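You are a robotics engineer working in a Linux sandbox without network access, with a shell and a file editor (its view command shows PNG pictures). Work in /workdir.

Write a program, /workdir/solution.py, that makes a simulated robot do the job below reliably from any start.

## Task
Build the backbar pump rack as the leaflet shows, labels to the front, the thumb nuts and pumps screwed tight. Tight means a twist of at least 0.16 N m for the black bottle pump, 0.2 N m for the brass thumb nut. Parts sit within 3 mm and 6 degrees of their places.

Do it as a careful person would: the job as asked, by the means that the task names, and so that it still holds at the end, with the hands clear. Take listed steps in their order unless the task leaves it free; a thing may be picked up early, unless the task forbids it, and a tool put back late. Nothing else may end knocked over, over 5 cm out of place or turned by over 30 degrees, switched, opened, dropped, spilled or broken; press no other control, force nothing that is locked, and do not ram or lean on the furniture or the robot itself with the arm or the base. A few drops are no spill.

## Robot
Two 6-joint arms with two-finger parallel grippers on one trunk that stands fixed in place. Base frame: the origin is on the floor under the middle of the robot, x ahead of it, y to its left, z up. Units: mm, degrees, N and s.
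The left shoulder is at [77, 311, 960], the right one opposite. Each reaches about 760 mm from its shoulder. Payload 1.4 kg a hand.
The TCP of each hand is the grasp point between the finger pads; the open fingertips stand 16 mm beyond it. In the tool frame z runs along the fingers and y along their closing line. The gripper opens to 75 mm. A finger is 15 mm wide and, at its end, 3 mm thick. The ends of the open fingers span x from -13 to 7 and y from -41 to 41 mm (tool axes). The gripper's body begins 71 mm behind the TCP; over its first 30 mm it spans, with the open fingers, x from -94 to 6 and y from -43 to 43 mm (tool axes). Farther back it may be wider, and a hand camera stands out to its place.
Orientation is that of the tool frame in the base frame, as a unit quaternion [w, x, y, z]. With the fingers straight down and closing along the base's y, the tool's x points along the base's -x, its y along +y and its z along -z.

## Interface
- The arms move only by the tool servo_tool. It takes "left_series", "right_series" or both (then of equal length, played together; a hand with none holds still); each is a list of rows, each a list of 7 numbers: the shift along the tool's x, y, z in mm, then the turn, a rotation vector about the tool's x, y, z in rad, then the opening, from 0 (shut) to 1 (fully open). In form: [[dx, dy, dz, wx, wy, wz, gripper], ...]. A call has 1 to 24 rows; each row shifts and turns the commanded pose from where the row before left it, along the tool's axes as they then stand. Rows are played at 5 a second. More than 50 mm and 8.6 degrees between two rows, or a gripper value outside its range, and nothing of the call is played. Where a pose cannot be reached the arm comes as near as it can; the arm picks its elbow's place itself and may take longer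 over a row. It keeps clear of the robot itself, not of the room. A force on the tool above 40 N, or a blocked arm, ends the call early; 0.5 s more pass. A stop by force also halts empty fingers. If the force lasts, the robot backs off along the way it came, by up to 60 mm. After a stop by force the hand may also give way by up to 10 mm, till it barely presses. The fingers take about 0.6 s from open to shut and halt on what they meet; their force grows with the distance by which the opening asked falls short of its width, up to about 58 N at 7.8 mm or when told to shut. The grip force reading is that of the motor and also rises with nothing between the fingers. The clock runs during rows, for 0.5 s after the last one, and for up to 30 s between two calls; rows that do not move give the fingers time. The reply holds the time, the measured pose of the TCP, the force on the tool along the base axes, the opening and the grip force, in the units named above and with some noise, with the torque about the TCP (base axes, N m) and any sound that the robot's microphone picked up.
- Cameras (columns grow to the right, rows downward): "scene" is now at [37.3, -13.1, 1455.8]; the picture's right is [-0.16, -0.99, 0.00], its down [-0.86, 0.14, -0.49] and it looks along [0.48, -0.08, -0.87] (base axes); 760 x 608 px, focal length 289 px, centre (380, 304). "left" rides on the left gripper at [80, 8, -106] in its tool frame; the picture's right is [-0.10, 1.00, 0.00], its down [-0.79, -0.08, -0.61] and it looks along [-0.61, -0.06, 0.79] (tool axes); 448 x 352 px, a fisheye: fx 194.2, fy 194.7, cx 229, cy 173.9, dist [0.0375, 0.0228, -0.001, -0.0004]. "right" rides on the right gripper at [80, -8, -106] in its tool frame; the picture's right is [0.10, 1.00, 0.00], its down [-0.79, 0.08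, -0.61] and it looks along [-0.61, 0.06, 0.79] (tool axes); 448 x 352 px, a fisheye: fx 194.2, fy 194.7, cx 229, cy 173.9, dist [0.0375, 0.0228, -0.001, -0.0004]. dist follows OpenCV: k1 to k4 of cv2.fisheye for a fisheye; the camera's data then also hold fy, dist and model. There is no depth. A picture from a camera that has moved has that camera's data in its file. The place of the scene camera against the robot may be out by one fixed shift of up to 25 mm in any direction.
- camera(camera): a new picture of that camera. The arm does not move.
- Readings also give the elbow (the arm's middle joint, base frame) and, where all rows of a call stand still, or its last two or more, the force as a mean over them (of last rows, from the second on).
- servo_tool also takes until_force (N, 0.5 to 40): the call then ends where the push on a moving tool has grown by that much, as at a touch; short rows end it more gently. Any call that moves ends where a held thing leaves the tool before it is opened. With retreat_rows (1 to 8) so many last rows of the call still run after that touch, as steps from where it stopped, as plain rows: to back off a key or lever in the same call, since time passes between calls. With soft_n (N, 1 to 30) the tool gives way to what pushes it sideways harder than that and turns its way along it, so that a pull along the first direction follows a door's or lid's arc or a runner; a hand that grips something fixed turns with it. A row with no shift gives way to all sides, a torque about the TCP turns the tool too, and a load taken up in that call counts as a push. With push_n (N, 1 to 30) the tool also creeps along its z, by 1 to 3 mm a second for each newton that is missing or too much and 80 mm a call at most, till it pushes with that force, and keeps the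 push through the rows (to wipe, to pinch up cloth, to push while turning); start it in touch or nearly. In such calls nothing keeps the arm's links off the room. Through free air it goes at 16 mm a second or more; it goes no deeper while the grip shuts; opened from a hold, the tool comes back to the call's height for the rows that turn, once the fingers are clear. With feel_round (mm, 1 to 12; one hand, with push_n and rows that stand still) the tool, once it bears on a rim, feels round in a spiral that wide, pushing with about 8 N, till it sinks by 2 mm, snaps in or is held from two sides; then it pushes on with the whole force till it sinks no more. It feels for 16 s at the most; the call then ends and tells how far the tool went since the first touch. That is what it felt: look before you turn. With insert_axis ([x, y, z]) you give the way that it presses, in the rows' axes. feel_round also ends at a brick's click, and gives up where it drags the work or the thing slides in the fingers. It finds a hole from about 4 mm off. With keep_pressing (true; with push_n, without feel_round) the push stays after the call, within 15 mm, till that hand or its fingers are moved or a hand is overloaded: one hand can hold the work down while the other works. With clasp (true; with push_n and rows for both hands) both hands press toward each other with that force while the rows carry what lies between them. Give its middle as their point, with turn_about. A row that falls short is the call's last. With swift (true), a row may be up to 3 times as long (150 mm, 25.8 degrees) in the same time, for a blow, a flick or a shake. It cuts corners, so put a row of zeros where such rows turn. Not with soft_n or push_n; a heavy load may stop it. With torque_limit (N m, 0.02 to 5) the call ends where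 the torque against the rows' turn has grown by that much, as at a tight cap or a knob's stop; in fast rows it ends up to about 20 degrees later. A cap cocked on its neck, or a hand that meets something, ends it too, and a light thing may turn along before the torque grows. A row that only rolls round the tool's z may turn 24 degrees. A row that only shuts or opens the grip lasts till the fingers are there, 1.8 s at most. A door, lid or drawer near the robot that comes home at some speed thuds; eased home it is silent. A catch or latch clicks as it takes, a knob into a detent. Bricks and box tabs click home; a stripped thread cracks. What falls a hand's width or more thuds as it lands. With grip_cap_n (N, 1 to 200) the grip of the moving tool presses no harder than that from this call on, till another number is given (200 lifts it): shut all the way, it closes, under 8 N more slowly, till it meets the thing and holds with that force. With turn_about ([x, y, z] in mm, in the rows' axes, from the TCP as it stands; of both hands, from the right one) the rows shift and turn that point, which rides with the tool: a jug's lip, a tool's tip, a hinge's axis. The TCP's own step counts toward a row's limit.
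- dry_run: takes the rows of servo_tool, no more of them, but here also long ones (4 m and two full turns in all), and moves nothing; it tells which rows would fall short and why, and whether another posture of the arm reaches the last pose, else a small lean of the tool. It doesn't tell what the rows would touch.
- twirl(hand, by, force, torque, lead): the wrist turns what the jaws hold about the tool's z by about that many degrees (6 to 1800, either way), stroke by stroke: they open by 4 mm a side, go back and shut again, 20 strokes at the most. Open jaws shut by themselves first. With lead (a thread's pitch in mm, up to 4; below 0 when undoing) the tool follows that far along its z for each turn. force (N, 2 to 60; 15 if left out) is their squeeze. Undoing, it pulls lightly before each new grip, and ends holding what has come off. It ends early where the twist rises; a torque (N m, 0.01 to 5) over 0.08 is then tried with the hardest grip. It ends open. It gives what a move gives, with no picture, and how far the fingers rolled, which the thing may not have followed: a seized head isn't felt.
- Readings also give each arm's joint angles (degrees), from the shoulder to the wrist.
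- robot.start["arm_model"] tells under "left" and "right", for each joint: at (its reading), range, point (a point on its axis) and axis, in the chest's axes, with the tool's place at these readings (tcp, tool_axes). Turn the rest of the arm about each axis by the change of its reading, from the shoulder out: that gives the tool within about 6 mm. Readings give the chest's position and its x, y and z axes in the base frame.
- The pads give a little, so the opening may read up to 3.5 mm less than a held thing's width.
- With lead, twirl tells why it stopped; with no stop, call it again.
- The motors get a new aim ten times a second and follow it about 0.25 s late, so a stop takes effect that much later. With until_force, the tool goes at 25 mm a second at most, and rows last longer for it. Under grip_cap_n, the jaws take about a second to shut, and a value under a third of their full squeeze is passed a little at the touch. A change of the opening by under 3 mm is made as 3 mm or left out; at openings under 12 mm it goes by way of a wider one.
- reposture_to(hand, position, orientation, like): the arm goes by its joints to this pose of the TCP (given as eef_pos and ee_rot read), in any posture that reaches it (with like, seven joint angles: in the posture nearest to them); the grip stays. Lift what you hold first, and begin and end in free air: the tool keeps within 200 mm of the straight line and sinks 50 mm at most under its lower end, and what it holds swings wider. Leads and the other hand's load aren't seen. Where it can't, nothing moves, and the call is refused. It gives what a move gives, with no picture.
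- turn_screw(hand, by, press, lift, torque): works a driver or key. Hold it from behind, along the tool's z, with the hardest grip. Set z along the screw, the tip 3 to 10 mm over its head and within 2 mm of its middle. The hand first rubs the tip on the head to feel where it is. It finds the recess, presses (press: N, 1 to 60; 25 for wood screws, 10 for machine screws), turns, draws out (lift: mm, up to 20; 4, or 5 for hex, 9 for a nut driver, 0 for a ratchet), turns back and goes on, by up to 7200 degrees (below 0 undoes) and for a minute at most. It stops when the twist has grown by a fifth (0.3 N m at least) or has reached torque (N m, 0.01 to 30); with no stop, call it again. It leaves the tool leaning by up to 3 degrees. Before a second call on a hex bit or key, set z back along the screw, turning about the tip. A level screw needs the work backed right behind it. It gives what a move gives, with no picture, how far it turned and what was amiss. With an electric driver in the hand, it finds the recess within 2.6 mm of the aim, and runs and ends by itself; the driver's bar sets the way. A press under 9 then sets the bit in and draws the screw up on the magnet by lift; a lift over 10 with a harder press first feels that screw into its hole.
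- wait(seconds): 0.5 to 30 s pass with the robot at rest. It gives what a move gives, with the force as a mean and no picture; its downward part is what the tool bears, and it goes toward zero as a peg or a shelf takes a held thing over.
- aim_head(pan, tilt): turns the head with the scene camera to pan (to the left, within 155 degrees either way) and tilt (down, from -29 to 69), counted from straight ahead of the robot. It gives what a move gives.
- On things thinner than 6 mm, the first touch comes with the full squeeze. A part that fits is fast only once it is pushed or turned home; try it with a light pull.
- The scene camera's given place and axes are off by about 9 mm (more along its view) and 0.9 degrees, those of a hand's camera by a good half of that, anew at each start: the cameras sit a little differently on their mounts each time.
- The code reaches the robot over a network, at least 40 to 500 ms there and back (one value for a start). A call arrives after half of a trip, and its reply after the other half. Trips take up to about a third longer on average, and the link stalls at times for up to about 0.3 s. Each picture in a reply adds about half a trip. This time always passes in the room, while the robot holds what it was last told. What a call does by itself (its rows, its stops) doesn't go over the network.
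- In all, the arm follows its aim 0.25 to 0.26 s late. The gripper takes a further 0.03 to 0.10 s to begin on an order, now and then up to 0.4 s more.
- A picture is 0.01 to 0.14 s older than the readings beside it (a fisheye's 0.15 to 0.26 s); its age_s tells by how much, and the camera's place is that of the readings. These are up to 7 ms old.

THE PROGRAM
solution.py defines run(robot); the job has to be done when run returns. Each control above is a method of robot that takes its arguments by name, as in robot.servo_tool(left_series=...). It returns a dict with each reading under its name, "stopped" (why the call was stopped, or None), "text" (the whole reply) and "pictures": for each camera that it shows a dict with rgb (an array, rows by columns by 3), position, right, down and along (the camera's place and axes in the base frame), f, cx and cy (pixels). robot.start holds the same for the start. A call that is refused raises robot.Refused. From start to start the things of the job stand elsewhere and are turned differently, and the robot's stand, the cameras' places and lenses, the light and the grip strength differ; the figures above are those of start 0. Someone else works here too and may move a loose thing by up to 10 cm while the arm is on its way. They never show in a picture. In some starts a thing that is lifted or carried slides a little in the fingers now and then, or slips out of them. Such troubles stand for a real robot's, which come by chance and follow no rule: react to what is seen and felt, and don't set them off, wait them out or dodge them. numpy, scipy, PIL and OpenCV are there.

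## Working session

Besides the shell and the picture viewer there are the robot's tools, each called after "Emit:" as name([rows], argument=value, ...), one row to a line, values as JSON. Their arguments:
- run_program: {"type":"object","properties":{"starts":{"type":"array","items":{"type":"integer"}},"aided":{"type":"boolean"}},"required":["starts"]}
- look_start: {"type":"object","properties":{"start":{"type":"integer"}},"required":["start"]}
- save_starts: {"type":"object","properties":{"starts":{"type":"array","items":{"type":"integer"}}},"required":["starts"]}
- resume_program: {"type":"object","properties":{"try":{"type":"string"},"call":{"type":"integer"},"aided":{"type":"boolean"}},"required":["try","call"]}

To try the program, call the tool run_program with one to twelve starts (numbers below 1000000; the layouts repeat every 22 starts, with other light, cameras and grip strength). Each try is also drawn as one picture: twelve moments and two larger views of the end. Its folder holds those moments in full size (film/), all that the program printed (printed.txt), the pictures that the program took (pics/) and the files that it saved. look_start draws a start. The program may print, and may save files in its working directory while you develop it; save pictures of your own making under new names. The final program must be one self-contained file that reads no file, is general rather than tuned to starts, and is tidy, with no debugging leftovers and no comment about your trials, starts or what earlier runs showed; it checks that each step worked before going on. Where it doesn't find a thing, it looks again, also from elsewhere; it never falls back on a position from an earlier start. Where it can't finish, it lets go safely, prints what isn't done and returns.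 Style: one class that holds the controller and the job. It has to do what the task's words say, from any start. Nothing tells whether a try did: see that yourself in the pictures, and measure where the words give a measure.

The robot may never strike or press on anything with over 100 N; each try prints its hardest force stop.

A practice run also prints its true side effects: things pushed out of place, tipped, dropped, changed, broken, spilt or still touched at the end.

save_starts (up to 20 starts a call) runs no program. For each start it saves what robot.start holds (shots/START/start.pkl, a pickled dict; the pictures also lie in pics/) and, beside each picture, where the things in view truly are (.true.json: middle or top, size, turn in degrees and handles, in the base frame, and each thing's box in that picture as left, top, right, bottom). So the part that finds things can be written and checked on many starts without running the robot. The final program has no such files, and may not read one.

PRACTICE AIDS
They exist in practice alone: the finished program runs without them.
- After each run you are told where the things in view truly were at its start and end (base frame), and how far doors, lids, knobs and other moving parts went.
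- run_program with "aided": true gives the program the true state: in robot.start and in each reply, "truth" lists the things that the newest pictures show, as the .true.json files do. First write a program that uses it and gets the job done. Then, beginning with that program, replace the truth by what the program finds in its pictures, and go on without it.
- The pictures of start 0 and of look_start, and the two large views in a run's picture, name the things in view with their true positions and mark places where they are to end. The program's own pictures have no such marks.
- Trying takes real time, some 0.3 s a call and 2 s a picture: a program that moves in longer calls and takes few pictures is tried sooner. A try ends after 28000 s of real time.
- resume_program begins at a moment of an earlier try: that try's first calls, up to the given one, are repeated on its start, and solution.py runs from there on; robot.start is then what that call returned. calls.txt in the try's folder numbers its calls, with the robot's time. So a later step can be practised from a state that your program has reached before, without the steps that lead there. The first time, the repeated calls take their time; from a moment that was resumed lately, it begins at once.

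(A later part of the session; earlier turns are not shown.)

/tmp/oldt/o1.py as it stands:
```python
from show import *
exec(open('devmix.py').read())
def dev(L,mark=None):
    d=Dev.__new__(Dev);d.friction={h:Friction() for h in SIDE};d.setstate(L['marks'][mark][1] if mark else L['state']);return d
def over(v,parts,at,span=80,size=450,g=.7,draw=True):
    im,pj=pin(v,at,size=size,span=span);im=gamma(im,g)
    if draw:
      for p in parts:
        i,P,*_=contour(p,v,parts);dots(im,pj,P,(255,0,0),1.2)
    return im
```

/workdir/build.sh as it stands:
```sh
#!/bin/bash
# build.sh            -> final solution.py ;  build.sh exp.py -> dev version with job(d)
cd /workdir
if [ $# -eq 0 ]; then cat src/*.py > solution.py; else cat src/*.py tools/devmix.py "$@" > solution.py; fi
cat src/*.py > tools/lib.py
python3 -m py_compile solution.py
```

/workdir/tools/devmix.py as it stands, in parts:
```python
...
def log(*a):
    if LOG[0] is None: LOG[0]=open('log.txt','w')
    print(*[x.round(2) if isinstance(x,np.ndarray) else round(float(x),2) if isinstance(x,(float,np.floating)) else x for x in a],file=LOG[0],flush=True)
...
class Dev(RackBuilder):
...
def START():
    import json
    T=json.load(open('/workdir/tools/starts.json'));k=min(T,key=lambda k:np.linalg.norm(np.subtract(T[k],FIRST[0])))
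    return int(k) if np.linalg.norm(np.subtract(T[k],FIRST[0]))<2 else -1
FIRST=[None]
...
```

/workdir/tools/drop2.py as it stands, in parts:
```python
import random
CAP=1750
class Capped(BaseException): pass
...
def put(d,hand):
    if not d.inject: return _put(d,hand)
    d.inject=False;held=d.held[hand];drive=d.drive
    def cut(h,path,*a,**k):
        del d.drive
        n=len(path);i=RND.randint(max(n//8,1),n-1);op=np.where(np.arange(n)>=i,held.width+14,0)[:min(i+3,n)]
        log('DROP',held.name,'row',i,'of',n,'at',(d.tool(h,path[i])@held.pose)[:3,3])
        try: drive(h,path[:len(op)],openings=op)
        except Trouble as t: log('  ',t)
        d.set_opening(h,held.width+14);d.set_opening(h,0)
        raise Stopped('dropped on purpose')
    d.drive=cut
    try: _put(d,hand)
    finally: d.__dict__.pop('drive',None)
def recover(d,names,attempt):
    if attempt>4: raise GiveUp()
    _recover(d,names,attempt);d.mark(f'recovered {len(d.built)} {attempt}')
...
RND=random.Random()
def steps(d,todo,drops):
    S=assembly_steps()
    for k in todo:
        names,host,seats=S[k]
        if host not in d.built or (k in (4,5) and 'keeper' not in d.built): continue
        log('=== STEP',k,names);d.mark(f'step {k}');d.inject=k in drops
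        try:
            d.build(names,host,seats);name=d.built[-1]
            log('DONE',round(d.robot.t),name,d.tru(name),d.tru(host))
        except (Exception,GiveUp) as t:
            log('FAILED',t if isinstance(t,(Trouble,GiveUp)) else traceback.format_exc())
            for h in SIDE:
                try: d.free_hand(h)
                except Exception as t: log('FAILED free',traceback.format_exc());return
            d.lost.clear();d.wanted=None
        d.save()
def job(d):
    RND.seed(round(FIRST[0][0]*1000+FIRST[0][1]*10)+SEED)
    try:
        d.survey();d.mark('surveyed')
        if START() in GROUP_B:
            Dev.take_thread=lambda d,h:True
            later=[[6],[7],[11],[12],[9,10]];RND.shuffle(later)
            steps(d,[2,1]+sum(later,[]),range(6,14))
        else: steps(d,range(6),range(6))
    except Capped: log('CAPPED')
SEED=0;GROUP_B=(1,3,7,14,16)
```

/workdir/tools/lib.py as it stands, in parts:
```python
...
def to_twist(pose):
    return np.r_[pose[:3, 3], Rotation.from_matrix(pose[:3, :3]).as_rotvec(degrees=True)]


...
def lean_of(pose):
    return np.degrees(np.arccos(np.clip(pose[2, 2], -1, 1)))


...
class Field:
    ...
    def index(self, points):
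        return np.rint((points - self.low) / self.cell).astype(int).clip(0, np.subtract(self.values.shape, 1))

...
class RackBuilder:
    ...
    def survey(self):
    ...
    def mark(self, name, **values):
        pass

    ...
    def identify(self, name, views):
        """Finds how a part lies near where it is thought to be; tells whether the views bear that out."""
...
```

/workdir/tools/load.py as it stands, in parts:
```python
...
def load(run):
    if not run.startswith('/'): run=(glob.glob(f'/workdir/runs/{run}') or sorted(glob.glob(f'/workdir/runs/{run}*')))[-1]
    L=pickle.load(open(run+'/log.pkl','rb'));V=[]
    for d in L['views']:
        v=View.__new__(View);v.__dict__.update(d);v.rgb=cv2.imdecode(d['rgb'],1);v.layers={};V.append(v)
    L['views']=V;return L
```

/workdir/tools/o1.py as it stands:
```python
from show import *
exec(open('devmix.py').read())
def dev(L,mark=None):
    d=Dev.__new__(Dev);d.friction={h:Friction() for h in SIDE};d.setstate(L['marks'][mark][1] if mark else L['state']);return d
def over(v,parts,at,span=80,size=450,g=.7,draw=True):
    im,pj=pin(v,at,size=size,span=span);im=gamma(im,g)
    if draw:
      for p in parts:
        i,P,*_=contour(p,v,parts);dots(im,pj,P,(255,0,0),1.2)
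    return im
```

```bash
cd /workdir/tools; cat k1.py k2.py k10.py; grep -nE "=== STEP|DROP|DONE|FAILED|TROUBLE|INSPECT|relay|MARK recov" ../runs/038_start2/log.txt | tail -40
```

```text
# k1.py start:mark:name ... -> the 3 last views before a mark, aimed at the part, with outline
from o1 import *
ims=[];labs=[]
for a in sys.argv[1:]:
    s,mark,name,*rest=a.split(':');span=float(rest[0]) if rest else 140
    L=load(s if '_' in s else f'038_start{s}');d=dev(L,mark);n=L['marks'][mark][0]
    p=d.parts[name];at=apply(p.pose,shell(p.shape)[0].mean(0))
    V=[v for v in L['views'] if n-50<v.call<=n and v.inside(v.project(at))]
    V=sorted(V,key=lambda v:np.linalg.norm(v.pose[:3,3]-at))[:3]
    for k,v in enumerate(V):
        im,pj=pin(v,at,size=340,span=span);im=gamma(im,.7)
        if k!=1:
            i,P,*_=contour(p,v,list(d.parts.values()));dots(im,pj,P,(255,0,0),1)
        ims.append(im);labs.append(f'{s} {name} {v.call}')
sheet(ims,3 if len(ims)<7 else 6 if len(ims)>12 else 3,labels=labs)
# k2.py start:call,call.. -> raw pictures (upright) by call number
import os
from load import *
from show import *
ims=[];labs=[]
for a in sys.argv[1:]:
    s,calls=a.split(':');L=load(s if '_' in s else f'038_start{s}')
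    for c in map(int,calls.split(',')):
        v=min(L['views'],key=lambda v:abs(v.call-c));ims.append(gamma(v.rgb[::-1,::-1].copy(),.7));labs.append(f'{s} {v.call}')
        print(s,v.call,[(t['name'],t['centre'],t['tilt']) for t in (v.truth or []) if len(sys.argv)<6 and any(k in t['name'] for k in os.environ.get('K','nut').split(','))])
sheet(ims,3,labels=labs)
from o1 import *
L=load('032_start2');d=dev(L,'step 3')
V=[v for v in L['views'] if v.call in (148,150,153,156)]
K=d.parts['keeper'].pose
ims=[]
for v in V:
  for y in (-95,95):
    im,pj=pin(v,apply(K,[0,y,-5]),size=330,span=130);im=gamma(im,.7)
    lines(im,pj,boxl((-23,y-7,-14+4.2),(23,y+7,0),K));ims.append(im)
sheet(ims,4)
140:=== STEP 1 ['orange bottle']
156:DROP orange bottle row 12 of 13 at [-22.89  -0.25  52.07]
157:220 500 TROUBLE dropped on purpose
175:INSPECT orange bottle True at [-27.   3.  69.] base [494.  12. 806.] lean 0 <498 17 809 y88 t0>
176:MARK recovered 2 1 call 267
213:DONE 660 orange bottle <567 15 809 y91 t0> <524 15 801 y-90 t0>
214:=== STEP 2 ['green bottle']
230:DROP green bottle row 16 of 19 at [-35.54 -61.42  78.26]
232:317 696 TROUBLE dropped on purpose
249:INSPECT green bottle True at [ -5. -95.  66.] base [516. -86. 802.] lean 44 <519 -81 807 y75 t44>
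250:MARK recovered 3 1 call 365
251:365 792 relay 9.08 [-115.98 -409.19    0.      0.      0.    120.  ]
274:INSPECT green bottle True at [-115. -407.   62.] base [ 404. -397.  799.] lean 1 <410 -393 801 y32 t0>
309:DONE 938 green bottle <567 -57 809 y91 t0> <524 15 801 y-90 t0>
310:=== STEP 3 ['keeper']
326:DROP keeper row 17 of 21 at [-20.98 -14.98 180.89]
327:445 976 TROUBLE dropped on purpose
342:INSPECT keeper True at [-33. -14.  17.] base [487.  -5. 754.] lean 22 <491 0 758 y82 t158>
343:MARK recovered 4 1 call 492
344:492 1088 relay -inf None
345:492 1088 TROUBLE no grip takes the keeper to its place
360:MARK recovered 4 2 call 533
361:533 1175 relay -17.83 None
391:DONE 1225 keeper <567 15 850 y90 t180> <524 15 801 y-90 t0>
392:=== STEP 4 ['nut 1', 'nut 2']
408:DROP nut 1 row 11 of 19 at [-36.69 -49.39 155.46]
410:578 1265 TROUBLE dropped on purpose
425:INSPECT nut 1 True at [-27.  16.   9.] base [494.  25. 746.] lean 0 <498 30 754 y-7 t180>
426:MARK recovered 5 1 call 625
427:625 1361 relay 6.39 [-130.98  -94.19    0.      0.      0.     30.  ]
477:DONE 1491 nut 2 <567 138 865 y9 t0> <524 15 801 y-90 t0>
478:=== STEP 5 ['nut 1', 'nut 2']
480:677 1491 relay -inf None
481:677 1491 TROUBLE no grip takes the nut 1 to its place
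494:MARK recovered 6 1 call 717
495:717 1594 relay -inf None
496:717 1594 TROUBLE no grip takes the nut 1 to its place
509:MARK recovered 6 2 call 757
510:757 1695 relay -inf None
511:757 1695 TROUBLE no grip takes the nut 1 to its place
```

```bash
cd /workdir/tools; export OMP_NUM_THREADS=1; cat > n1.py <<'E'
from o1 import *
import time
def quiet(d): d.say=lambda *w:print('   ',*[np.round(x,2) if isinstance(x,(float,np.ndarray,np.floating)) else x for x in w]);return d
L=load('038_start2');d=quiet(dev(L,'recovered 5 1'));n=L['marks']['recovered 5 1'][0]
V=[v for v in L['views'] if 578<v.call<=n]
t=time.time();print(d.identify('nut 1',V),lean_of(d.parts['nut 1'].pose),to_twist(d.parts['nut 1'].pose),time.time()-t)
for f in d.trials[:6]: print(np.round(f[:3],2),round(lean_of(f[3])),f[3][:3,3])
E
python3 n1.py; for s in 0 5 8 18 32 41; do echo "-- $s"; sed -n '/=== STEP 4/,$p' ../runs/038_start$s/log.txt | grep -E "=== STEP|DROP|DONE|FAILED|TROUBLE|INSPECT|relay|CAPPED" | cut -c1-170 | head -14; done
```

```text
    identified nut 1 0.61 0.71 [-27.31  15.7   20.91 179.41   3.86   4.53]
True 179.99871804302012 [-26.89  15.63  20.95 179.96   3.87   0.  ] 3.9812166690826416
[8.33 0.61 0.71] 177 [-27.31  15.7   20.91]
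[8.26 0.62 0.7 ] 177 [-27.28  15.69  20.95]
[8.24 0.62 0.69] 177 [-27.32  15.69  20.91]
[8.15 0.61 0.7 ] 177 [-27.27  15.67  20.91]
[8.06 0.61 0.67] 177 [-27.26  15.67  20.97]
[8.05 0.61 0.67] 177 [-27.3   15.67  20.92]
-- 0
=== STEP 4 ['nut 1', 'nut 2']
DROP nut 1 row 12 of 22 at [-47.95  -7.1  122.59]
626 1321 TROUBLE dropped on purpose
INSPECT nut 1 True at [-66. -25.  26.] base [507. -63. 760.] lean 0 <510 -60 766 y-37 t0>
711 1467 TROUBLE the nut 1 is not in the fingers as it was
INSPECT nut 1 True at [-68. -24.  26.] base [505. -62. 761.] lean 0 <507 -59 766 y-38 t0>
794 1615 TROUBLE the nut 1 is not in the fingers as it was
INSPECT nut 1 True at [-67. -25.  26.] base [506. -63. 761.] lean 0 <509 -60 766 y-38 t0>
CAPPED
-- 5
=== STEP 4 ['nut 1', 'nut 2']
701 1524 relay 7.38 [-22.52  45.     7.31  -0.1   -0.64  59.68]
DROP nut 1 row 7 of 11 at [ 11.6   87.8  167.29]
743 1626 TROUBLE dropped on purpose
INSPECT nut 1 True at [-23.  80.  15.] base [554.  51. 751.] lean 180 <552 45 754 y-162 t180>
790 1724 relay 5.16 [-179.47  322.68   12.7   -69.28   69.28   69.28]
CAPPED
-- 8
=== STEP 4 ['nut 1', 'nut 2']
DROP nut 1 row 12 of 19 at [ -3.6  -9.1 162.2]
615 1493 TROUBLE dropped on purpose
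INSPECT nut 1 True at [-13. -27.  14.] base [517. -13. 747.] lean 0 <513 -13 754 y-35 t0>
681 1646 TROUBLE the nut 1 has slid in the fingers
CAPPED
-- 18
-- 32
-- 41
=== STEP 4 ['nut 1', 'nut 2']
DROP nut 1 row 12 of 17 at [ 15.72  37.05 163.43]
503 1064 TROUBLE dropped on purpose
INSPECT nut 1 True at [-0. 11. 20.] base [513. 136. 757.] lean 91 <524 126 760 y-114 t90>
550 1157 relay -inf None
550 1157 TROUBLE no grip takes the nut 1 to its place
590 1261 relay -inf None
590 1261 TROUBLE no grip takes the nut 1 to its place
INSPECT green tag True at [-161.   76.   20.] base [351. 198. 760.] lean 0 <364 191 763 y-88 t0>
636 1378 relay -inf None
636 1378 TROUBLE no grip takes the nut 1 to its place
676 1480 relay -inf None
676 1480 TROUBLE no grip takes the nut 1 to its place
FAILED 
```

```bash
cd /workdir; tail -qn1 runs/038_start*/log.txt; echo; tail -qn1 runs/036_start*/log.txt; for s in 32 35 41; do echo "-- $s"; grep -E "TROUBLE|stopped: [^N]" runs/036_start$s/log.txt | head -3 | cut -c1-220; done; for s in 32 41; do echo "-- 038 $s"; grep -E "TROUBLE|stopped: [^N]|DROP" runs/038_start$s/log.txt | head -6 | cut -c1-220; done; grep -l "left the tool" runs/*/log.txt
```

```text
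cpu 270.93 robot 1750.7 calls 873 rss 441 wall 2900.85
cpu 234.55 robot 1750.5 calls 829 rss 498 wall 2540.64
cpu 197.36 robot 1750.9 calls 844 rss 437 wall 2450.05
cpu 148.93 robot 972.3 calls 495 rss 440 wall 1458.94
cpu 284.91 robot 1421.9 calls 698 rss 441 wall 2240.15
cpu 419.14 robot 1752.8 calls 775 rss 523 wall 2694.63
cpu 222.42 robot 1750.3 calls 720 rss 421 wall 2380.17
cpu 261.37 robot 1748.3 calls 742 rss 455 wall 2468.94
cpu 613.8 robot 1752.8 calls 769 rss 581 wall 2919.27
cpu 294.48 robot 1758.8 calls 792 rss 611 wall 2664.49
cpu 244.91 robot 1752.3 calls 903 rss 466 wall 2573.36
cpu 235.54 robot 1751.0 calls 732 rss 429 wall 2492.99

cpu 68.57 robot 2112.1 calls 1059 rss 244 wall 3265.77
cpu 69.55 robot 1984.4 calls 1053 rss 294 wall 3121.01
cpu 1.04 robot 79.6 calls 43 rss 129 wall 95.25
cpu 85.28 robot 2408.1 calls 1284 rss 268 wall 3888.52
cpu 60.5 robot 1905.6 calls 966 rss 239 wall 3102.49
cpu 220.04 robot 2501.3 calls 1092 rss 322 wall 3517.98
cpu 67.09 robot 2103.5 calls 998 rss 253 wall 3314.15
cpu 100.43 robot 2500.1 calls 1416 rss 351 wall 3689.43
cpu 75.28 robot 2143.1 calls 939 rss 305 wall 3144.02
cpu 75.13 robot 2466.9 calls 1148 rss 295 wall 3836.55
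cpu 81.45 robot 1563.2 calls 803 rss 236 wall 2604.52
cpu 147.91 robot 2375.5 calls 1207 rss 321 wall 3563.72
-- 32
   [call 58 stopped: stopped in row 7 (left hand): the held thing left the tool; the commanded pose is now the measured one ['heard: thud', 'stopped in row 7 (left hand): the held thing left the tool; the commanded pose 
59 136 TROUBLE the left arm stopped in row 7 (left hand): the held thing left the tool; the commanded pose is now the measured one
102 232 TROUBLE the purple bottle is not where it was
-- 35
   [call 284 stopped: stopped in row 17 (left hand): the torque grew by the amount asked; the commanded pose is now the measured one ['stopped in row 17 (left hand): the torque grew by the amount asked; the commanded pos
   [call 295 stopped: stopped in row 8 (left hand): the torque grew by the amount asked; the commanded pose is now the measured one ['stopped in row 8 (left hand): the torque grew by the amount asked; the commanded pose 
   [call 301 stopped: stopped in row 4 (left hand): the torque grew by the amount asked; the commanded pose is now the measured one ['stopped in row 4 (left hand): the torque grew by the amount asked; the commanded pose 
-- 41
   [call 58 stopped: stopped in row 17 (left hand): the held thing left the tool; the commanded pose is now the measured one ['heard: thud', 'stopped in row 17 (left hand): the held thing left the tool; the commanded pos
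59 122 TROUBLE the left arm stopped in row 17 (left hand): the held thing left the tool; the commanded pose is now the measured one
106 211 TROUBLE the purple bottle is not where it was
-- 038 32
DROP purple bottle row 21 of 26 at [-84.99  68.13 142.22]
61 155 TROUBLE dropped on purpose
DROP orange bottle row 26 of 27 at [-88.85   0.04  52.49]
206 499 TROUBLE dropped on purpose
DROP green bottle row 5 of 18 at [-75.76 127.95  85.78]
332 786 TROUBLE dropped on purpose
-- 038 41
DROP purple bottle row 17 of 23 at [ 50.15  61.68 172.77]
61 138 TROUBLE dropped on purpose
DROP orange bottle row 3 of 16 at [-13.88 184.04 107.78]
199 426 TROUBLE dropped on purpose
DROP green bottle row 18 of 24 at [-21.43 -72.5  170.1 ]
297 622 TROUBLE dropped on purpose
runs/022_start1/log.txt
runs/026_start1/log.txt
runs/027_start1/log.txt
runs/032_start1/log.txt
runs/034_start1/log.txt
runs/034_start10/log.txt
runs/034_start12/log.txt
runs/034_start16/log.txt
runs/034_start21/log.txt
runs/034_start7/log.txt
runs/034_start9/log.txt
runs/036_start23/log.txt
runs/036_start32/log.txt
runs/036_start35/log.txt
runs/036_start41/log.txt
runs/037_start0/log.txt
runs/037_start10/log.txt
runs/037_start5/log.txt
```

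```bash
cd /workdir; python3 - <<'E'
s=open('tools/drop2.py').read()
s=s.replace("d.inject=False;held","d.inject-=1;held").replace("d.inject=k in drops","d.inject=drops.get(k,0)").replace("attempt>4","attempt>6").replace("CAP=1750","CAP=1900")
s=s[:s.index("def job(d):")]+'''def job(d):
    RND.seed(round(FIRST[0][0]*1000+FIRST[0][1]*10)+SEED)
    try:
        d.survey();d.mark('surveyed');n=START()
        steps(d,range(4),{3:1} if n in KEEPER else {})
        if n in NUTS: steps(d,[4,5],{4:2,5:3})
        Dev.take_thread=lambda d,h:True
        if n in PUMPS: steps(d,[6,7,8],{6:2,7:2,8:2})
        if n in PANS: steps(d,[9,10],{9:1,10:1})
        else: steps(d,[9,10],{})
        steps(d,[11,12,13],{11:2,12:2,13:2})
    except Capped: log('CAPPED')
SEED=1;NUTS=(4,9,11,13,17);PUMPS=(6,12,19);PANS=(10,15);KEEPER=(6,9,20)
'''
open('tools/drop3.py','w').write(s)
E
./build.sh tools/drop3.py
```

```text
(no output)
```

Emit:
run_program(starts=[4,9,11,13,17,6,12,19,10,15,20,21], aided=true)

```text
start 4: the program ran to its end; ended at 1902 s after 1009 calls; force stops 0; side effects: rack nut on the floor; picture: runs/039_start4/film.png
truly, at the start (base frame, mm): purple backbar bottle middle [459.0, 258.0, 801.0], turned 33.0 degrees; purple name tag middle [389.0, 25.0, 763.0], turned -78.0 degrees; orange backbar bottle middle [459.0, 436.0, 801.0], turned -47.0 degrees; orange name tag middle [404.0, -46.0, 763.0], turned -78.0 degrees; green backbar bottle middle [375.0, 207.0, 801.0], turned -12.0 degrees; green name tag middle [375.0, 95.0, 763.0], turned -78.0 degrees; white keeper plate middle [498.0, -133.0, 756.0], turned 0.0 degrees; black drip pan middle [527.0, -207.0, 748.0], turned 1.0 degrees; steel drip grate middle [545.0, -304.0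, 752.0], turned -163.0 degrees; black bottle pump middle [429.0, 348.0, 816.0], turned -90.0 degrees; black bottle pump middle [504.0, 348.0, 816.0], turned -90.0 degrees; black bottle pump middle [579.0, 348.0, 816.0], turned -90.0 degrees; brass thumb nut middle [350.0, -249.0, 746.0], turned -39.0 degrees; brass thumb nut middle [372.0, -312.0, 746.0], turned -111.0 degrees; wooden tag holder middle [389.0, 25.0, 748.0], turned -78.0 degrees; wooden plate rest middle [498.0, -133.0, 747.0], turned -90.0 degrees
truly, at the end (base frame, mm): purple backbar bottle middle [567.0, 137.0, 809.0], turned 90.0 degrees; purple name tag middle [364.0, 218.0, 758.0], turned 142.0 degrees; orange backbar bottle middle [567.0, 65.0, 809.0], turned -91.0 degrees; orange name tag middle [404.0, -45.0, 763.0], turned -78.0 degrees; green backbar bottle middle [568.0, -7.0, 809.0], turned -90.0 degrees; green name tag middle [371.0, 96.0, 763.0], turned -78.0 degrees; white keeper plate middle [568.0, 64.0, 850.0], turned -90.0 degrees; black drip pan middle [503.0, 65.0, 756.0], turned 90.0 degrees; steel drip grate middle [504.0, 66.0, 764.0], turned -90.0 degrees; black bottle pump middle [429.0, 348.0, 816.0], turned -90.0 degrees; black bottle pump middle [504.0, 348.0, 816.0], turned -90.0 degrees; black bottle pump middle [579.0, 348.0, 816.0], turned -90.0 degrees; brass thumb nut middle [416.0, -362.0, 746.0], turned -117.0 degrees; wooden tag holder middle [389.0, 26.0, 748.0], turned -78.0 degrees; steel pump rack middle [524.0, 65.0, 801.0], turned -90.0 degrees; wooden plate rest middle [500.0, -132.0, 747.0], turned -90.0 degrees

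start 9: the program ran to its end; ended at 1916 s after 1029 calls; force stops 0; side effects: none; picture: runs/039_start9/film.png
truly, at the start (base frame, mm): purple backbar bottle middle [534.0, 273.0, 801.0], turned -83.0 degrees; purple name tag middle [357.0, -47.0, 763.0], turned -93.0 degrees; orange backbar bottle middle [432.0, 279.0, 801.0], turned -171.0 degrees; orange name tag middle [354.0, -119.0, 763.0], turned -93.0 degrees; green backbar bottle middle [493.0, 108.0, 801.0], turned 176.0 degrees; green name tag middle [361.0, 25.0, 763.0], turned -93.0 degrees; white keeper plate middle [509.0, -273.0, 756.0], turned -5.0 degrees; black drip pan middle [522.0, -373.0, 748.0], turned -3.0 degrees; steel drip grate middle [512.0, -469.0, 752.0], turned 163.0 degrees; black bottle pump middle [429.0, 198.0, 816.0], turned -90.0 degrees; black bottle pump middle [504.0, 198.0, 816.0], turned -90.0 degrees; black bottle pump middle [579.0, 198.0, 816.0], turned -90.0 degrees; brass thumb nut middle [368.0, -335.0, 746.0], turned -83.0 degrees; brass thumb nut middle [384.0, -389.0, 746.0], turned 107.0 degrees; wooden tag holder middle [357.0, -47.0, 748.0], turned -93.0 degrees; small yellow t-shirt middle [488.0, 508.0, 770.0], its own corners (two of the hem, then the upper outer ends) [[472.0, 543.0, 748.0], [470.0, 516.0, 741.0], [402.0, 451.0, 741.0], [588.0, 537.0, 741.0]], the middle of its top edge [513.0, 466.0, 741.0], 21% lying open
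truly, at the end (base frame, mm): purple backbar bottle middle [567.0, -13.0, 809.0], turned -91.0 degrees; purple name tag middle [357.0, -47.0, 763.0], turned -93.0 degrees; orange backbar bottle middle [567.0, -85.0, 809.0], turned 90.0 degrees; orange name tag middle [354.0, -119.0, 763.0], turned -93.0 degrees; green backbar bottle middle [567.0, -157.0, 809.0], turned 91.0 degrees; green name tag middle [361.0, 25.0, 763.0], turned -93.0 degrees; white keeper plate middle [567.0, -84.0, 850.0], turned 90.0 degrees; black drip pan middle [522.0, -373.0, 748.0], turned -3.0 degrees; steel drip grate middle [512.0, -469.0, 752.0], turned 163.0 degrees; black bottle pump middle [429.0, 198.0, 816.0], turned -90.0 degrees; black bottle pump middle [504.0, 198.0, 816.0], turned -90.0 degrees; black bottle pump middle [579.0, 198.0, 816.0], turned -90.0 degrees; brass thumb nut middle [497.0, -129.0, 754.0], turned 117.0 degrees; brass thumb nut middle [498.0, 40.0, 754.0], turned 54.0 degrees; wooden tag holder middle [357.0, -47.0, 748.0], turned -93.0 degrees; steel pump rack middle [524.0, -85.0, 801.0], turned -90.0 degrees

start 11: the program ran to its end; ended at 1902 s after 856 calls; force stops 0; side effects: rack drip pan is still touched; picture: runs/039_start11/film.png
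truly, at the start (base frame, mm): purple backbar bottle middle [721.0, 352.0, 801.0], turned 5.0 degrees; purple name tag middle [379.0, 34.0, 763.0], turned -95.0 degrees; orange backbar bottle middle [373.0, 232.0, 801.0], turned 80.0 degrees; orange name tag middle [372.0, -37.0, 763.0], turned -95.0 degrees; green backbar bottle middle [549.0, 218.0, 801.0], turned -94.0 degrees; green name tag middle [385.0, 106.0, 763.0], turned -95.0 degrees; white keeper plate middle [502.0, -186.0, 756.0], turned 1.0 degrees; black drip pan middle [578.0, -277.0, 748.0], turned -7.0 degrees; steel drip grate middle [540.0, -364.0, 752.0], turned 6.0 degrees; black bottle pump middle [429.0, 298.0, 816.0], turned -90.0 degrees; black bottle pump middle [504.0, 298.0, 816.0], turned -90.0 degrees; black bottle pump middle [579.0, 298.0, 816.0], turned -90.0 degrees; brass thumb nut middle [382.0, -126.0, 746.0], turned 63.0 degrees; brass thumb nut middle [437.0, -270.0, 746.0], turned -118.0 degrees; wooden tag holder middle [379.0, 34.0, 748.0], turned -95.0 degrees; wooden plate rest middle [502.0, -186.0, 747.0], turned -89.0 degrees
truly, at the end (base frame, mm): purple backbar bottle middle [567.0, 87.0, 809.0], turned -90.0 degrees; purple name tag middle [378.0, 35.0, 763.0], turned -95.0 degrees; orange backbar bottle middle [567.0, 15.0, 809.0], turned 90.0 degrees; orange name tag middle [372.0, -37.0, 763.0], turned -95.0 degrees; green backbar bottle middle [567.0, -57.0, 809.0], turned -90.0 degrees; green name tag middle [385.0, 106.0, 763.0], turned -95.0 degrees; white keeper plate middle [568.0, 16.0, 850.0], turned 90.0 degrees; black drip pan middle [506.0, 17.0, 777.0], turned 90.0 degrees; steel drip grate middle [540.0, -364.0, 752.0], turned 6.0 degrees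; black bottle pump middle [429.0, 298.0, 816.0], turned -90.0 degrees; black bottle pump middle [504.0, 298.0, 816.0], turned -90.0 degrees; black bottle pump middle [579.0, 298.0, 816.0], turned -90.0 degrees; brass thumb nut middle [567.0, 138.0, 865.0], turned -67.0 degrees; brass thumb nut middle [567.0, -107.0, 859.0], turned -101.0 degrees; steel pump rack middle [524.0, 15.0, 801.0], turned -90.0 degrees; wooden tag holder middle [378.0, 35.0, 748.0], turned -95.0 degrees

start 13: the program ran to its end; ended at 1902 s after 998 calls; force stops 0; side effects: none; picture: runs/039_start13/film.png
truly, at the start (base frame, mm): purple backbar bottle middle [581.0, 200.0, 801.0], turned -176.0 degrees; purple name tag middle [378.0, 48.0, 763.0], turned -81.0 degrees; orange backbar bottle middle [753.0, 249.0, 801.0], turned -90.0 degrees; orange name tag middle [389.0, -23.0, 763.0], turned -81.0 degrees; green backbar bottle middle [356.0, 267.0, 801.0], turned 14.0 degrees; green name tag middle [366.0, 119.0, 763.0], turned -81.0 degrees; white keeper plate middle [511.0, -185.0, 756.0], turned 2.0 degrees; black drip pan middle [549.0, -311.0, 748.0], turned -170.0 degrees; steel drip grate middle [559.0, -389.0, 752.0], turned -180.0 degrees; black bottle pump middle [429.0, 298.0, 816.0], turned -90.0 degrees; black bottle pump middle [504.0, 298.0, 816.0], turned -90.0 degrees; black bottle pump middle [579.0, 298.0, 816.0], turned -90.0 degrees; brass thumb nut middle [345.0, -233.0, 746.0], turned 2.0 degrees; brass thumb nut middle [399.0, -274.0, 746.0], turned -88.0 degrees; wooden tag holder middle [378.0, 48.0, 748.0], turned -81.0 degrees; steel pump rack middle [524.0, 15.0, 801.0], turned -90.0 degrees
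truly, at the end (base frame, mm): purple backbar bottle middle [567.0, 87.0, 809.0], turned 89.0 degrees; purple name tag middle [459.0, 87.0, 766.0], turned -90.0 degrees; orange backbar bottle middle [567.0, 15.0, 809.0], turned -92.0 degrees; orange name tag middle [428.0, 50.0, 742.0], turned -90.0 degrees; green backbar bottle middle [567.0, -58.0, 809.0], turned -90.0 degrees; green name tag middle [365.0, 120.0, 763.0], turned -81.0 degrees; white keeper plate middle [567.0, 16.0, 850.0], turned 90.0 degrees; black drip pan middle [503.0, 16.0, 756.0], turned -90.0 degrees; steel drip grate middle [504.0, 16.0, 764.0], turned -90.0 degrees; black bottle pump middle [429.0, 298.0, 816.0], turned -90.0 degrees; black bottle pump middle [504.0, 298.0, 816.0], turned -90.0 degrees; black bottle pump middle [579.0, 298.0, 816.0], turned -90.0 degrees; brass thumb nut middle [567.0, 138.0, 865.0], turned -68.0 degrees; brass thumb nut middle [567.0, -108.0, 865.0], turned -178.0 degrees; wooden tag holder middle [376.0, 49.0, 748.0], turned -81.0 degrees; steel pump rack middle [524.0, 15.0, 801.0], turned -90.0 degrees

start 17: the program ran to its end; ended at 1908 s after 954 calls; force stops 0; side effects: rack drip pan is still touched; picture: runs/039_start17/film.png
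truly, at the start (base frame, mm): purple backbar bottle middle [583.0, 177.0, 801.0], turned -85.0 degrees; purple name tag middle [386.0, 25.0, 763.0], turned -96.0 degrees; orange backbar bottle middle [663.0, 290.0, 801.0], turned -178.0 degrees; orange name tag middle [378.0, -46.0, 763.0], turned -96.0 degrees; green backbar bottle middle [355.0, 264.0, 801.0], turned -76.0 degrees; green name tag middle [394.0, 97.0, 763.0], turned -96.0 degrees; white keeper plate middle [509.0, -238.0, 756.0], turned 1.0 degrees; black drip pan middle [530.0, -303.0, 748.0], turned 0.0 degrees; steel drip grate middle [547.0, -389.0, 752.0], turned -15.0 degrees; black bottle pump middle [429.0, 248.0, 816.0], turned -90.0 degrees; black bottle pump middle [504.0, 248.0, 816.0], turned -90.0 degrees; black bottle pump middle [579.0, 248.0, 816.0], turned -90.0 degrees; brass thumb nut middle [369.0, -180.0, 746.0], turned -119.0 degrees; brass thumb nut middle [419.0, -388.0, 746.0], turned -94.0 degrees; wooden tag holder middle [386.0, 25.0, 748.0], turned -96.0 degrees; small yellow t-shirt middle [488.0, 558.0, 770.0], its own corners (two of the hem, then the upper outer ends) [[472.0, 593.0, 748.0], [470.0, 566.0, 741.0], [402.0, 501.0, 741.0], [588.0, 587.0, 741.0]], the middle of its top edge [513.0, 516.0, 741.0], 21% lying open
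truly, at the end (base frame, mm): purple backbar bottle middle [567.0, 37.0, 809.0], turned -90.0 degrees; purple name tag middle [386.0, 25.0, 763.0], turned -96.0 degrees; orange backbar bottle middle [567.0, -35.0, 809.0], turned 89.0 degrees; orange name tag middle [378.0, -46.0, 763.0], turned -96.0 degrees; green backbar bottle middle [567.0, -107.0, 809.0], turned -91.0 degrees; green name tag middle [394.0, 97.0, 763.0], turned -96.0 degrees; white keeper plate middle [567.0, -34.0, 850.0], turned 90.0 degrees; black drip pan middle [497.0, -36.0, 784.0], turned 90.0 degrees; steel drip grate middle [547.0, -389.0, 752.0], turned -15.0 degrees; black bottle pump middle [429.0, 248.0, 816.0], turned -90.0 degrees; black bottle pump middle [504.0, 248.0, 816.0], turned -90.0 degrees; black bottle pump middle [579.0, 248.0, 816.0], turned -90.0 degrees; brass thumb nut middle [567.0, 88.0, 865.0], turned -93.0 degrees; brass thumb nut middle [557.0, -151.0, 863.0], turned 17.0 degrees; steel pump rack middle [524.0, -35.0, 801.0], turned -90.0 degrees; wooden tag holder middle [386.0, 25.0, 748.0], turned -96.0 degrees

start 6: the program ran to its end; ended at 1908 s after 916 calls; force stops 0; side effects: rack pump is still touched; picture: runs/039_start6/film.png
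truly, at the start (base frame, mm): purple backbar bottle middle [360.0, 403.0, 801.0], turned 101.0 degrees; purple name tag middle [402.0, 33.0, 763.0], turned -90.0 degrees; orange backbar bottle middle [566.0, 260.0, 801.0], turned -131.0 degrees; orange name tag middle [402.0, -39.0, 763.0], turned -90.0 degrees; green backbar bottle middle [529.0, 426.0, 801.0], turned 48.0 degrees; green name tag middle [401.0, 105.0, 763.0], turned -90.0 degrees; white keeper plate middle [495.0, -136.0, 756.0], turned 1.0 degrees; black drip pan middle [535.0, -227.0, 748.0], turned -2.0 degrees; steel drip grate middle [640.0, -299.0, 752.0], turned 179.0 degrees; black bottle pump middle [429.0, 348.0, 816.0], turned -90.0 degrees; black bottle pump middle [504.0, 348.0, 816.0], turned -90.0 degrees; black bottle pump middle [579.0, 348.0, 816.0], turned -90.0 degrees; brass thumb nut middle [371.0, -198.0, 746.0], turned -80.0 degrees; brass thumb nut middle [354.0, -301.0, 746.0], turned 132.0 degrees; wooden tag holder middle [402.0, 33.0, 748.0], turned -90.0 degrees; wooden plate rest middle [495.0, -136.0, 747.0], turned -89.0 degrees
truly, at the end (base frame, mm): purple backbar bottle middle [568.0, 136.0, 809.0], turned 90.0 degrees; purple name tag middle [402.0, 33.0, 763.0], turned -90.0 degrees; orange backbar bottle middle [567.0, 65.0, 809.0], turned -91.0 degrees; orange name tag middle [402.0, -39.0, 763.0], turned -90.0 degrees; green backbar bottle middle [568.0, -6.0, 809.0], turned 90.0 degrees; green name tag middle [401.0, 105.0, 763.0], turned -90.0 degrees; white keeper plate middle [446.0, -103.0, 797.0], turned 31.0 degrees; black drip pan middle [535.0, -227.0, 748.0], turned -2.0 degrees; steel drip grate middle [640.0, -299.0, 752.0], turned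 179.0 degrees; black bottle pump middle [562.0, -6.0, 839.0], turned -90.0 degrees; black bottle pump middle [345.0, 257.0, 777.0], turned -1.0 degrees; black bottle pump middle [579.0, 348.0, 816.0], turned -90.0 degrees; brass thumb nut middle [371.0, -198.0, 746.0], turned -80.0 degrees; brass thumb nut middle [354.0, -301.0, 746.0], turned 132.0 degrees; wooden tag holder middle [402.0, 33.0, 748.0], turned -90.0 degrees; steel pump rack middle [524.0, 65.0, 801.0], turned -90.0 degrees

start 12: the program ran to its end; ended at 1913 s after 912 calls; force stops 0; side effects: none; picture: runs/039_start12/film.png
truly, at the start (base frame, mm): purple backbar bottle middle [662.0, 368.0, 801.0], turned 113.0 degrees; purple name tag middle [346.0, 48.0, 763.0], turned -89.0 degrees; orange backbar bottle middle [304.0, 422.0, 801.0], turned 61.0 degrees; orange name tag middle [347.0, -24.0, 763.0], turned -89.0 degrees; green backbar bottle middle [347.0, 213.0, 801.0], turned 163.0 degrees; green name tag middle [345.0, 120.0, 763.0], turned -89.0 degrees; white keeper plate middle [467.0, -127.0, 756.0], turned -7.0 degrees; black drip pan middle [509.0, -344.0, 748.0], turned -6.0 degrees; steel drip grate middle [507.0, -252.0, 752.0], turned -6.0 degrees; black bottle pump middle [379.0, 348.0, 816.0], turned -90.0 degrees; black bottle pump middle [454.0, 348.0, 816.0], turned -90.0 degrees; black bottle pump middle [529.0, 348.0, 816.0], turned -90.0 degrees; brass thumb nut middle [292.0, -115.0, 746.0], turned 21.0 degrees; brass thumb nut middle [344.0, -269.0, 746.0], turned -55.0 degrees; small yellow t-shirt middle [438.0, 658.0, 770.0], its own corners (two of the hem, then the upper outer ends) [[422.0, 693.0, 748.0], [420.0, 666.0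, 741.0], [352.0, 601.0, 741.0], [538.0, 687.0, 741.0]], the middle of its top edge [463.0, 616.0, 741.0], 21% lying open; wooden plate rest middle [467.0, -127.0, 747.0], turned -97.0 degrees
truly, at the end (base frame, mm): purple backbar bottle middle [517.0, 137.0, 809.0], turned 90.0 degrees; purple name tag middle [346.0, 48.0, 763.0], turned -89.0 degrees; orange backbar bottle middle [517.0, 65.0, 809.0], turned -90.0 degrees; orange name tag middle [347.0, -24.0, 763.0], turned -89.0 degrees; green backbar bottle middle [517.0, -7.0, 809.0], turned 91.0 degrees; green name tag middle [345.0, 120.0, 763.0], turned -89.0 degrees; white keeper plate middle [516.0, 64.0, 850.0], turned 90.0 degrees; black drip pan middle [509.0, -344.0, 748.0], turned -6.0 degrees; steel drip grate middle [507.0, -252.0, 752.0], turned -6.0 degrees; black bottle pump middle [379.0, 348.0, 816.0], turned -90.0 degrees; black bottle pump middle [511.0, -7.0, 839.0], turned -90.0 degrees; black bottle pump middle [384.0, 267.0, 753.0], turned -112.0 degrees; brass thumb nut middle [292.0, -115.0, 746.0], turned 21.0 degrees; brass thumb nut middle [344.0, -269.0, 746.0], turned -55.0 degrees; wooden tag holder middle [346.0, 48.0, 748.0], turned -89.0 degrees; steel pump rack middle [474.0, 65.0, 801.0], turned -90.0 degrees

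start 19: the program ran to its end; ended at 1901 s after 924 calls; force stops 0; side effects: none; picture: runs/039_start19/film.png
truly, at the start (base frame, mm): purple backbar bottle middle [369.0, 326.0, 801.0], turned -84.0 degrees; purple name tag middle [367.0, 119.0, 763.0], turned -88.0 degrees; orange backbar bottle middle [571.0, 299.0, 801.0], turned -115.0 degrees; orange name tag middle [369.0, 47.0, 763.0], turned -88.0 degrees; green backbar bottle middle [595.0, 465.0, 801.0], turned -82.0 degrees; green name tag middle [364.0, 191.0, 763.0], turned -88.0 degrees; white keeper plate middle [511.0, -62.0, 756.0], turned -1.0 degrees; black drip pan middle [544.0, -142.0, 748.0], turned -9.0 degrees; steel drip grate middle [523.0, -239.0, 752.0], turned 7.0 degrees; black bottle pump middle [429.0, 398.0, 816.0], turned -90.0 degrees; black bottle pump middle [504.0, 398.0, 816.0], turned -90.0 degrees; black bottle pump middle [579.0, 398.0, 816.0], turned -90.0 degrees; brass thumb nut middle [384.0, -142.0, 746.0], turned 130.0 degrees; brass thumb nut middle [382.0, -211.0, 746.0], turned 167.0 degrees; small yellow t-shirt middle [488.0, 708.0, 770.0], its own corners (two of the hem, then the upper outer ends) [[472.0, 743.0, 748.0], [470.0, 716.0, 741.0], [402.0, 651.0, 741.0], [588.0, 737.0, 741.0]], the middle of its top edge [513.0, 666.0, 741.0], 21% lying open
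truly, at the end (base frame, mm): purple backbar bottle middle [567.0, 187.0, 809.0], turned -91.0 degrees; purple name tag middle [367.0, 119.0, 763.0], turned -88.0 degrees; orange backbar bottle middle [567.0, 115.0, 809.0], turned -90.0 degrees; orange name tag middle [369.0, 47.0, 763.0], turned -88.0 degrees; green backbar bottle middle [566.0, 44.0, 809.0], turned -90.0 degrees; green name tag middle [364.0, 191.0, 763.0], turned -88.0 degrees; white keeper plate middle [567.0, 114.0, 850.0], turned -90.0 degrees; black drip pan middle [544.0, -142.0, 748.0], turned -9.0 degrees; steel drip grate middle [523.0, -239.0, 752.0], turned 7.0 degrees; black bottle pump middle [435.0, 391.0, 816.0], turned -13.0 degrees; black bottle pump middle [560.0, 44.0, 839.0], turned -89.0 degrees; black bottle pump middle [604.0, 218.0, 760.0], turned -131.0 degrees; brass thumb nut middle [384.0, -142.0, 746.0], turned 130.0 degrees; brass thumb nut middle [382.0, -211.0, 746.0], turned 167.0 degrees; wooden tag holder middle [367.0, 119.0, 748.0], turned -88.0 degrees; wooden plate rest middle [511.0, -62.0, 747.0], turned -91.0 degrees

start 10: the program ran to its end; ended at 1901 s after 922 calls; force stops 0; side effects: none; picture: runs/039_start10/film.png
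truly, at the start (base frame, mm): purple backbar bottle middle [748.0, 210.0, 801.0], turned 41.0 degrees; purple name tag middle [369.0, 33.0, 763.0], turned -101.0 degrees; orange backbar bottle middle [353.0, 212.0, 801.0], turned -78.0 degrees; orange name tag middle [355.0, -38.0, 763.0], turned -101.0 degrees; green backbar bottle middle [519.0, 124.0, 801.0], turned -158.0 degrees; green name tag middle [382.0, 103.0, 763.0], turned -101.0 degrees; white keeper plate middle [470.0, -276.0, 756.0], turned 7.0 degrees; black drip pan middle [425.0, -484.0, 748.0], turned 179.0 degrees; steel drip grate middle [527.0, -393.0, 752.0], turned 177.0 degrees; black bottle pump middle [429.0, 198.0, 816.0], turned -90.0 degrees; black bottle pump middle [504.0, 198.0, 816.0], turned -90.0 degrees; black bottle pump middle [579.0, 198.0, 816.0], turned -90.0 degrees; brass thumb nut middle [349.0, -364.0, 746.0], turned -81.0 degrees; brass thumb nut middle [360.0, -422.0, 746.0], turned -78.0 degrees; small yellow t-shirt middle [488.0, 508.0, 770.0], its own corners (two of the hem, then the upper outer ends) [[472.0, 543.0, 748.0], [470.0, 516.0, 741.0], [402.0, 451.0, 741.0], [588.0, 537.0, 741.0]], the middle of its top edge [513.0, 466.0, 741.0], 21% lying open; wooden plate rest middle [470.0, -276.0, 747.0], turned -83.0 degrees
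truly, at the end (base frame, mm): purple backbar bottle middle [567.0, -13.0, 809.0], turned 90.0 degrees; purple name tag middle [459.0, -13.0, 766.0], turned -90.0 degrees; orange backbar bottle middle [563.0, -86.0, 811.0], turned -90.0 degrees; orange name tag middle [432.0, -76.0, 758.0], turned -94.0 degrees; green backbar bottle middle [565.0, -157.0, 810.0], turned 90.0 degrees; green name tag middle [382.0, 104.0, 763.0], turned -101.0 degrees; white keeper plate middle [557.0, -87.0, 864.0], turned 95.0 degrees; black drip pan middle [503.0, -84.0, 756.0], turned -90.0 degrees; steel drip grate middle [505.0, -85.0, 764.0], turned -90.0 degrees; black bottle pump middle [429.0, 198.0, 816.0], turned -90.0 degrees; black bottle pump middle [504.0, 198.0, 816.0], turned -90.0 degrees; black bottle pump middle [579.0, 198.0, 816.0], turned -90.0 degrees; brass thumb nut middle [349.0, -364.0, 746.0], turned -81.0 degrees; brass thumb nut middle [360.0, -422.0, 746.0], turned -78.0 degrees; wooden tag holder middle [368.0, 33.0, 748.0], turned -101.0 degrees; small yellow t-shirt middle [488.0, 508.0, 770.0], its own corners (two of the hem, then the upper outer ends) [[472.0, 543.0, 748.0], [470.0, 516.0, 741.0], [402.0, 451.0, 741.0], [588.0, 537.0, 741.0]], the middle of its top edge [513.0, 466.0, 741.0], 21% lying open

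start 15: the program ran to its end; ended at 1910 s after 799 calls; force stops 0; side effects: none; picture: runs/039_start15/film.png
truly, at the start (base frame, mm): purple backbar bottle middle [331.0, 429.0, 801.0], turned -5.0 degrees; purple name tag middle [301.0, 26.0, 763.0], turned -85.0 degrees; orange backbar bottle middle [407.0, 430.0, 801.0], turned -135.0 degrees; orange name tag middle [308.0, -46.0, 763.0], turned -85.0 degrees; green backbar bottle middle [667.0, 410.0, 801.0], turned -57.0 degrees; green name tag middle [294.0, 98.0, 763.0], turned -85.0 degrees; white keeper plate middle [435.0, -134.0, 756.0], turned 2.0 degrees; black drip pan middle [583.0, -218.0, 748.0], turned 4.0 degrees; steel drip grate middle [454.0, -300.0, 752.0], turned 178.0 degrees; black bottle pump middle [379.0, 348.0, 816.0], turned -90.0 degrees; black bottle pump middle [454.0, 348.0, 816.0], turned -90.0 degrees; black bottle pump middle [529.0, 348.0, 816.0], turned -90.0 degrees; brass thumb nut middle [449.0, -235.0, 746.0], turned 111.0 degrees; brass thumb nut middle [361.0, -226.0, 746.0], turned -82.0 degrees; wooden tag holder middle [301.0, 26.0, 748.0], turned -85.0 degrees; wooden plate rest middle [435.0, -134.0, 747.0], turned -88.0 degrees
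truly, at the end (base frame, mm): purple backbar bottle middle [517.0, 136.0, 809.0], turned -90.0 degrees; purple name tag middle [433.0, 144.0, 766.0], turned -82.0 degrees; orange backbar bottle middle [517.0, 65.0, 809.0], turned 89.0 degrees; orange name tag middle [275.0, -45.0, 763.0], turned -91.0 degrees; green backbar bottle middle [517.0, -7.0, 809.0], turned -91.0 degrees; green name tag middle [276.0, 98.0, 763.0], turned -91.0 degrees; white keeper plate middle [517.0, 66.0, 850.0], turned 90.0 degrees; black drip pan middle [453.0, 64.0, 756.0], turned 90.0 degrees; steel drip grate middle [323.0, 29.0, 752.0], turned -91.0 degrees; black bottle pump middle [379.0, 348.0, 816.0], turned -90.0 degrees; black bottle pump middle [454.0, 348.0, 816.0], turned -90.0 degrees; black bottle pump middle [529.0, 348.0, 816.0], turned -90.0 degrees; brass thumb nut middle [449.0, -235.0, 746.0], turned 111.0 degrees; brass thumb nut middle [361.0, -226.0, 746.0], turned -82.0 degrees; steel pump rack middle [474.0, 65.0, 801.0], turned -90.0 degrees; wooden tag holder middle [278.0, 27.0, 748.0], turned -91.0 degrees

start 20: the program ran to its end; ended at 1901 s after 938 calls; force stops 0; side effects: none; picture: runs/039_start20/film.png
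truly, at the start (base frame, mm): purple backbar bottle middle [474.0, 313.0, 801.0], turned 58.0 degrees; purple name tag middle [365.0, 104.0, 763.0], turned -93.0 degrees; orange backbar bottle middle [520.0, 482.0, 801.0], turned 161.0 degrees; orange name tag middle [361.0, 32.0, 763.0], turned -93.0 degrees; green backbar bottle middle [692.0, 420.0, 801.0], turned -9.0 degrees; green name tag middle [369.0, 176.0, 763.0], turned -93.0 degrees; white keeper plate middle [500.0, -72.0, 756.0], turned 3.0 degrees; black drip pan middle [644.0, -149.0, 748.0], turned -177.0 degrees; steel drip grate middle [633.0, -231.0, 752.0], turned 6.0 degrees; black bottle pump middle [429.0, 398.0, 816.0], turned -90.0 degrees; black bottle pump middle [504.0, 398.0, 816.0], turned -90.0 degrees; black bottle pump middle [579.0, 398.0, 816.0], turned -90.0 degrees; brass thumb nut middle [400.0, -149.0, 746.0], turned -141.0 degrees; brass thumb nut middle [446.0, -275.0, 746.0], turned 35.0 degrees; small yellow t-shirt middle [488.0, 708.0, 770.0], its own corners (two of the hem, then the upper outer ends) [[472.0, 743.0, 748.0], [470.0, 716.0, 741.0], [402.0, 651.0, 741.0], [588.0, 737.0, 741.0]], the middle of its top edge [513.0, 666.0, 741.0], 21% lying open
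truly, at the end (base frame, mm): purple backbar bottle middle [568.0, 187.0, 809.0], turned 90.0 degrees; purple name tag middle [459.0, 188.0, 766.0], turned -91.0 degrees; orange backbar bottle middle [567.0, 115.0, 809.0], turned 90.0 degrees; orange name tag middle [459.0, 116.0, 766.0], turned -89.0 degrees; green backbar bottle middle [568.0, 44.0, 809.0], turned -90.0 degrees; green name tag middle [397.0, 305.0, 742.0], turned 1.0 degrees; white keeper plate middle [568.0, 114.0, 850.0], turned -90.0 degrees; black drip pan middle [502.0, 116.0, 756.0], turned -90.0 degrees; steel drip grate middle [504.0, 118.0, 764.0], turned 90.0 degrees; black bottle pump middle [429.0, 398.0, 816.0], turned -90.0 degrees; black bottle pump middle [504.0, 398.0, 816.0], turned -90.0 degrees; black bottle pump middle [579.0, 398.0, 816.0], turned -90.0 degrees; brass thumb nut middle [400.0, -149.0, 746.0], turned -141.0 degrees; brass thumb nut middle [446.0, -275.0, 746.0], turned 35.0 degrees; wooden tag holder middle [365.0, 106.0, 748.0], turned -93.0 degrees; steel pump rack middle [524.0, 115.0, 801.0], turned -90.0 degrees

start 21: the program ran to its end; ended at 1902 s after 901 calls; force stops 0; side effects: conditioner tag is still touched; picture: runs/039_start21/film.png
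truly, at the start (base frame, mm): purple backbar bottle middle [595.0, 276.0, 801.0], turned 6.0 degrees; purple name tag middle [412.0, 28.0, 763.0], turned -92.0 degrees; orange backbar bottle middle [516.0, 114.0, 801.0], turned -28.0 degrees; orange name tag middle [409.0, -44.0, 763.0], turned -92.0 degrees; green backbar bottle middle [596.0, 119.0, 801.0], turned 66.0 degrees; green name tag middle [415.0, 100.0, 763.0], turned -92.0 degrees; white keeper plate middle [459.0, -263.0, 756.0], turned 0.0 degrees; black drip pan middle [549.0, -378.0, 748.0], turned -3.0 degrees; steel drip grate middle [503.0, -485.0, 752.0], turned 159.0 degrees; black bottle pump middle [429.0, 198.0, 816.0], turned -90.0 degrees; black bottle pump middle [504.0, 198.0, 816.0], turned -90.0 degrees; black bottle pump middle [579.0, 198.0, 816.0], turned -90.0 degrees; brass thumb nut middle [409.0, -325.0, 746.0], turned 45.0 degrees; brass thumb nut middle [357.0, -434.0, 746.0], turned 60.0 degrees; small yellow t-shirt middle [488.0, 508.0, 770.0], its own corners (two of the hem, then the upper outer ends) [[472.0, 543.0, 748.0], [470.0, 516.0, 741.0], [402.0, 451.0, 741.0], [588.0, 537.0, 741.0]], the middle of its top edge [513.0, 466.0, 741.0], 21% lying open; wooden plate rest middle [459.0, -263.0, 747.0], turned -90.0 degrees
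truly, at the end (base frame, mm): purple backbar bottle middle [567.0, -13.0, 809.0], turned -91.0 degrees; purple name tag middle [459.0, -14.0, 766.0], turned 90.0 degrees; orange backbar bottle middle [567.0, -85.0, 809.0], turned -89.0 degrees; orange name tag middle [460.0, -84.0, 777.0], turned 90.0 degrees; green backbar bottle middle [567.0, -157.0, 809.0], turned 91.0 degrees; green name tag middle [413.0, 100.0, 763.0], turned -93.0 degrees; white keeper plate middle [567.0, -85.0, 850.0], turned 90.0 degrees; black drip pan middle [503.0, -84.0, 756.0], turned 90.0 degrees; steel drip grate middle [504.0, -82.0, 764.0], turned -90.0 degrees; black bottle pump middle [429.0, 198.0, 816.0], turned -90.0 degrees; black bottle pump middle [504.0, 198.0, 816.0], turned -90.0 degrees; black bottle pump middle [579.0, 198.0, 816.0], turned -90.0 degrees; brass thumb nut middle [409.0, -325.0, 746.0], turned 45.0 degrees; brass thumb nut middle [357.0, -434.0, 746.0], turned 60.0 degrees; steel pump rack middle [524.0, -85.0, 801.0], turned -90.0 degrees; wooden tag holder middle [409.0, 28.0, 748.0], turned -93.0 degrees
```

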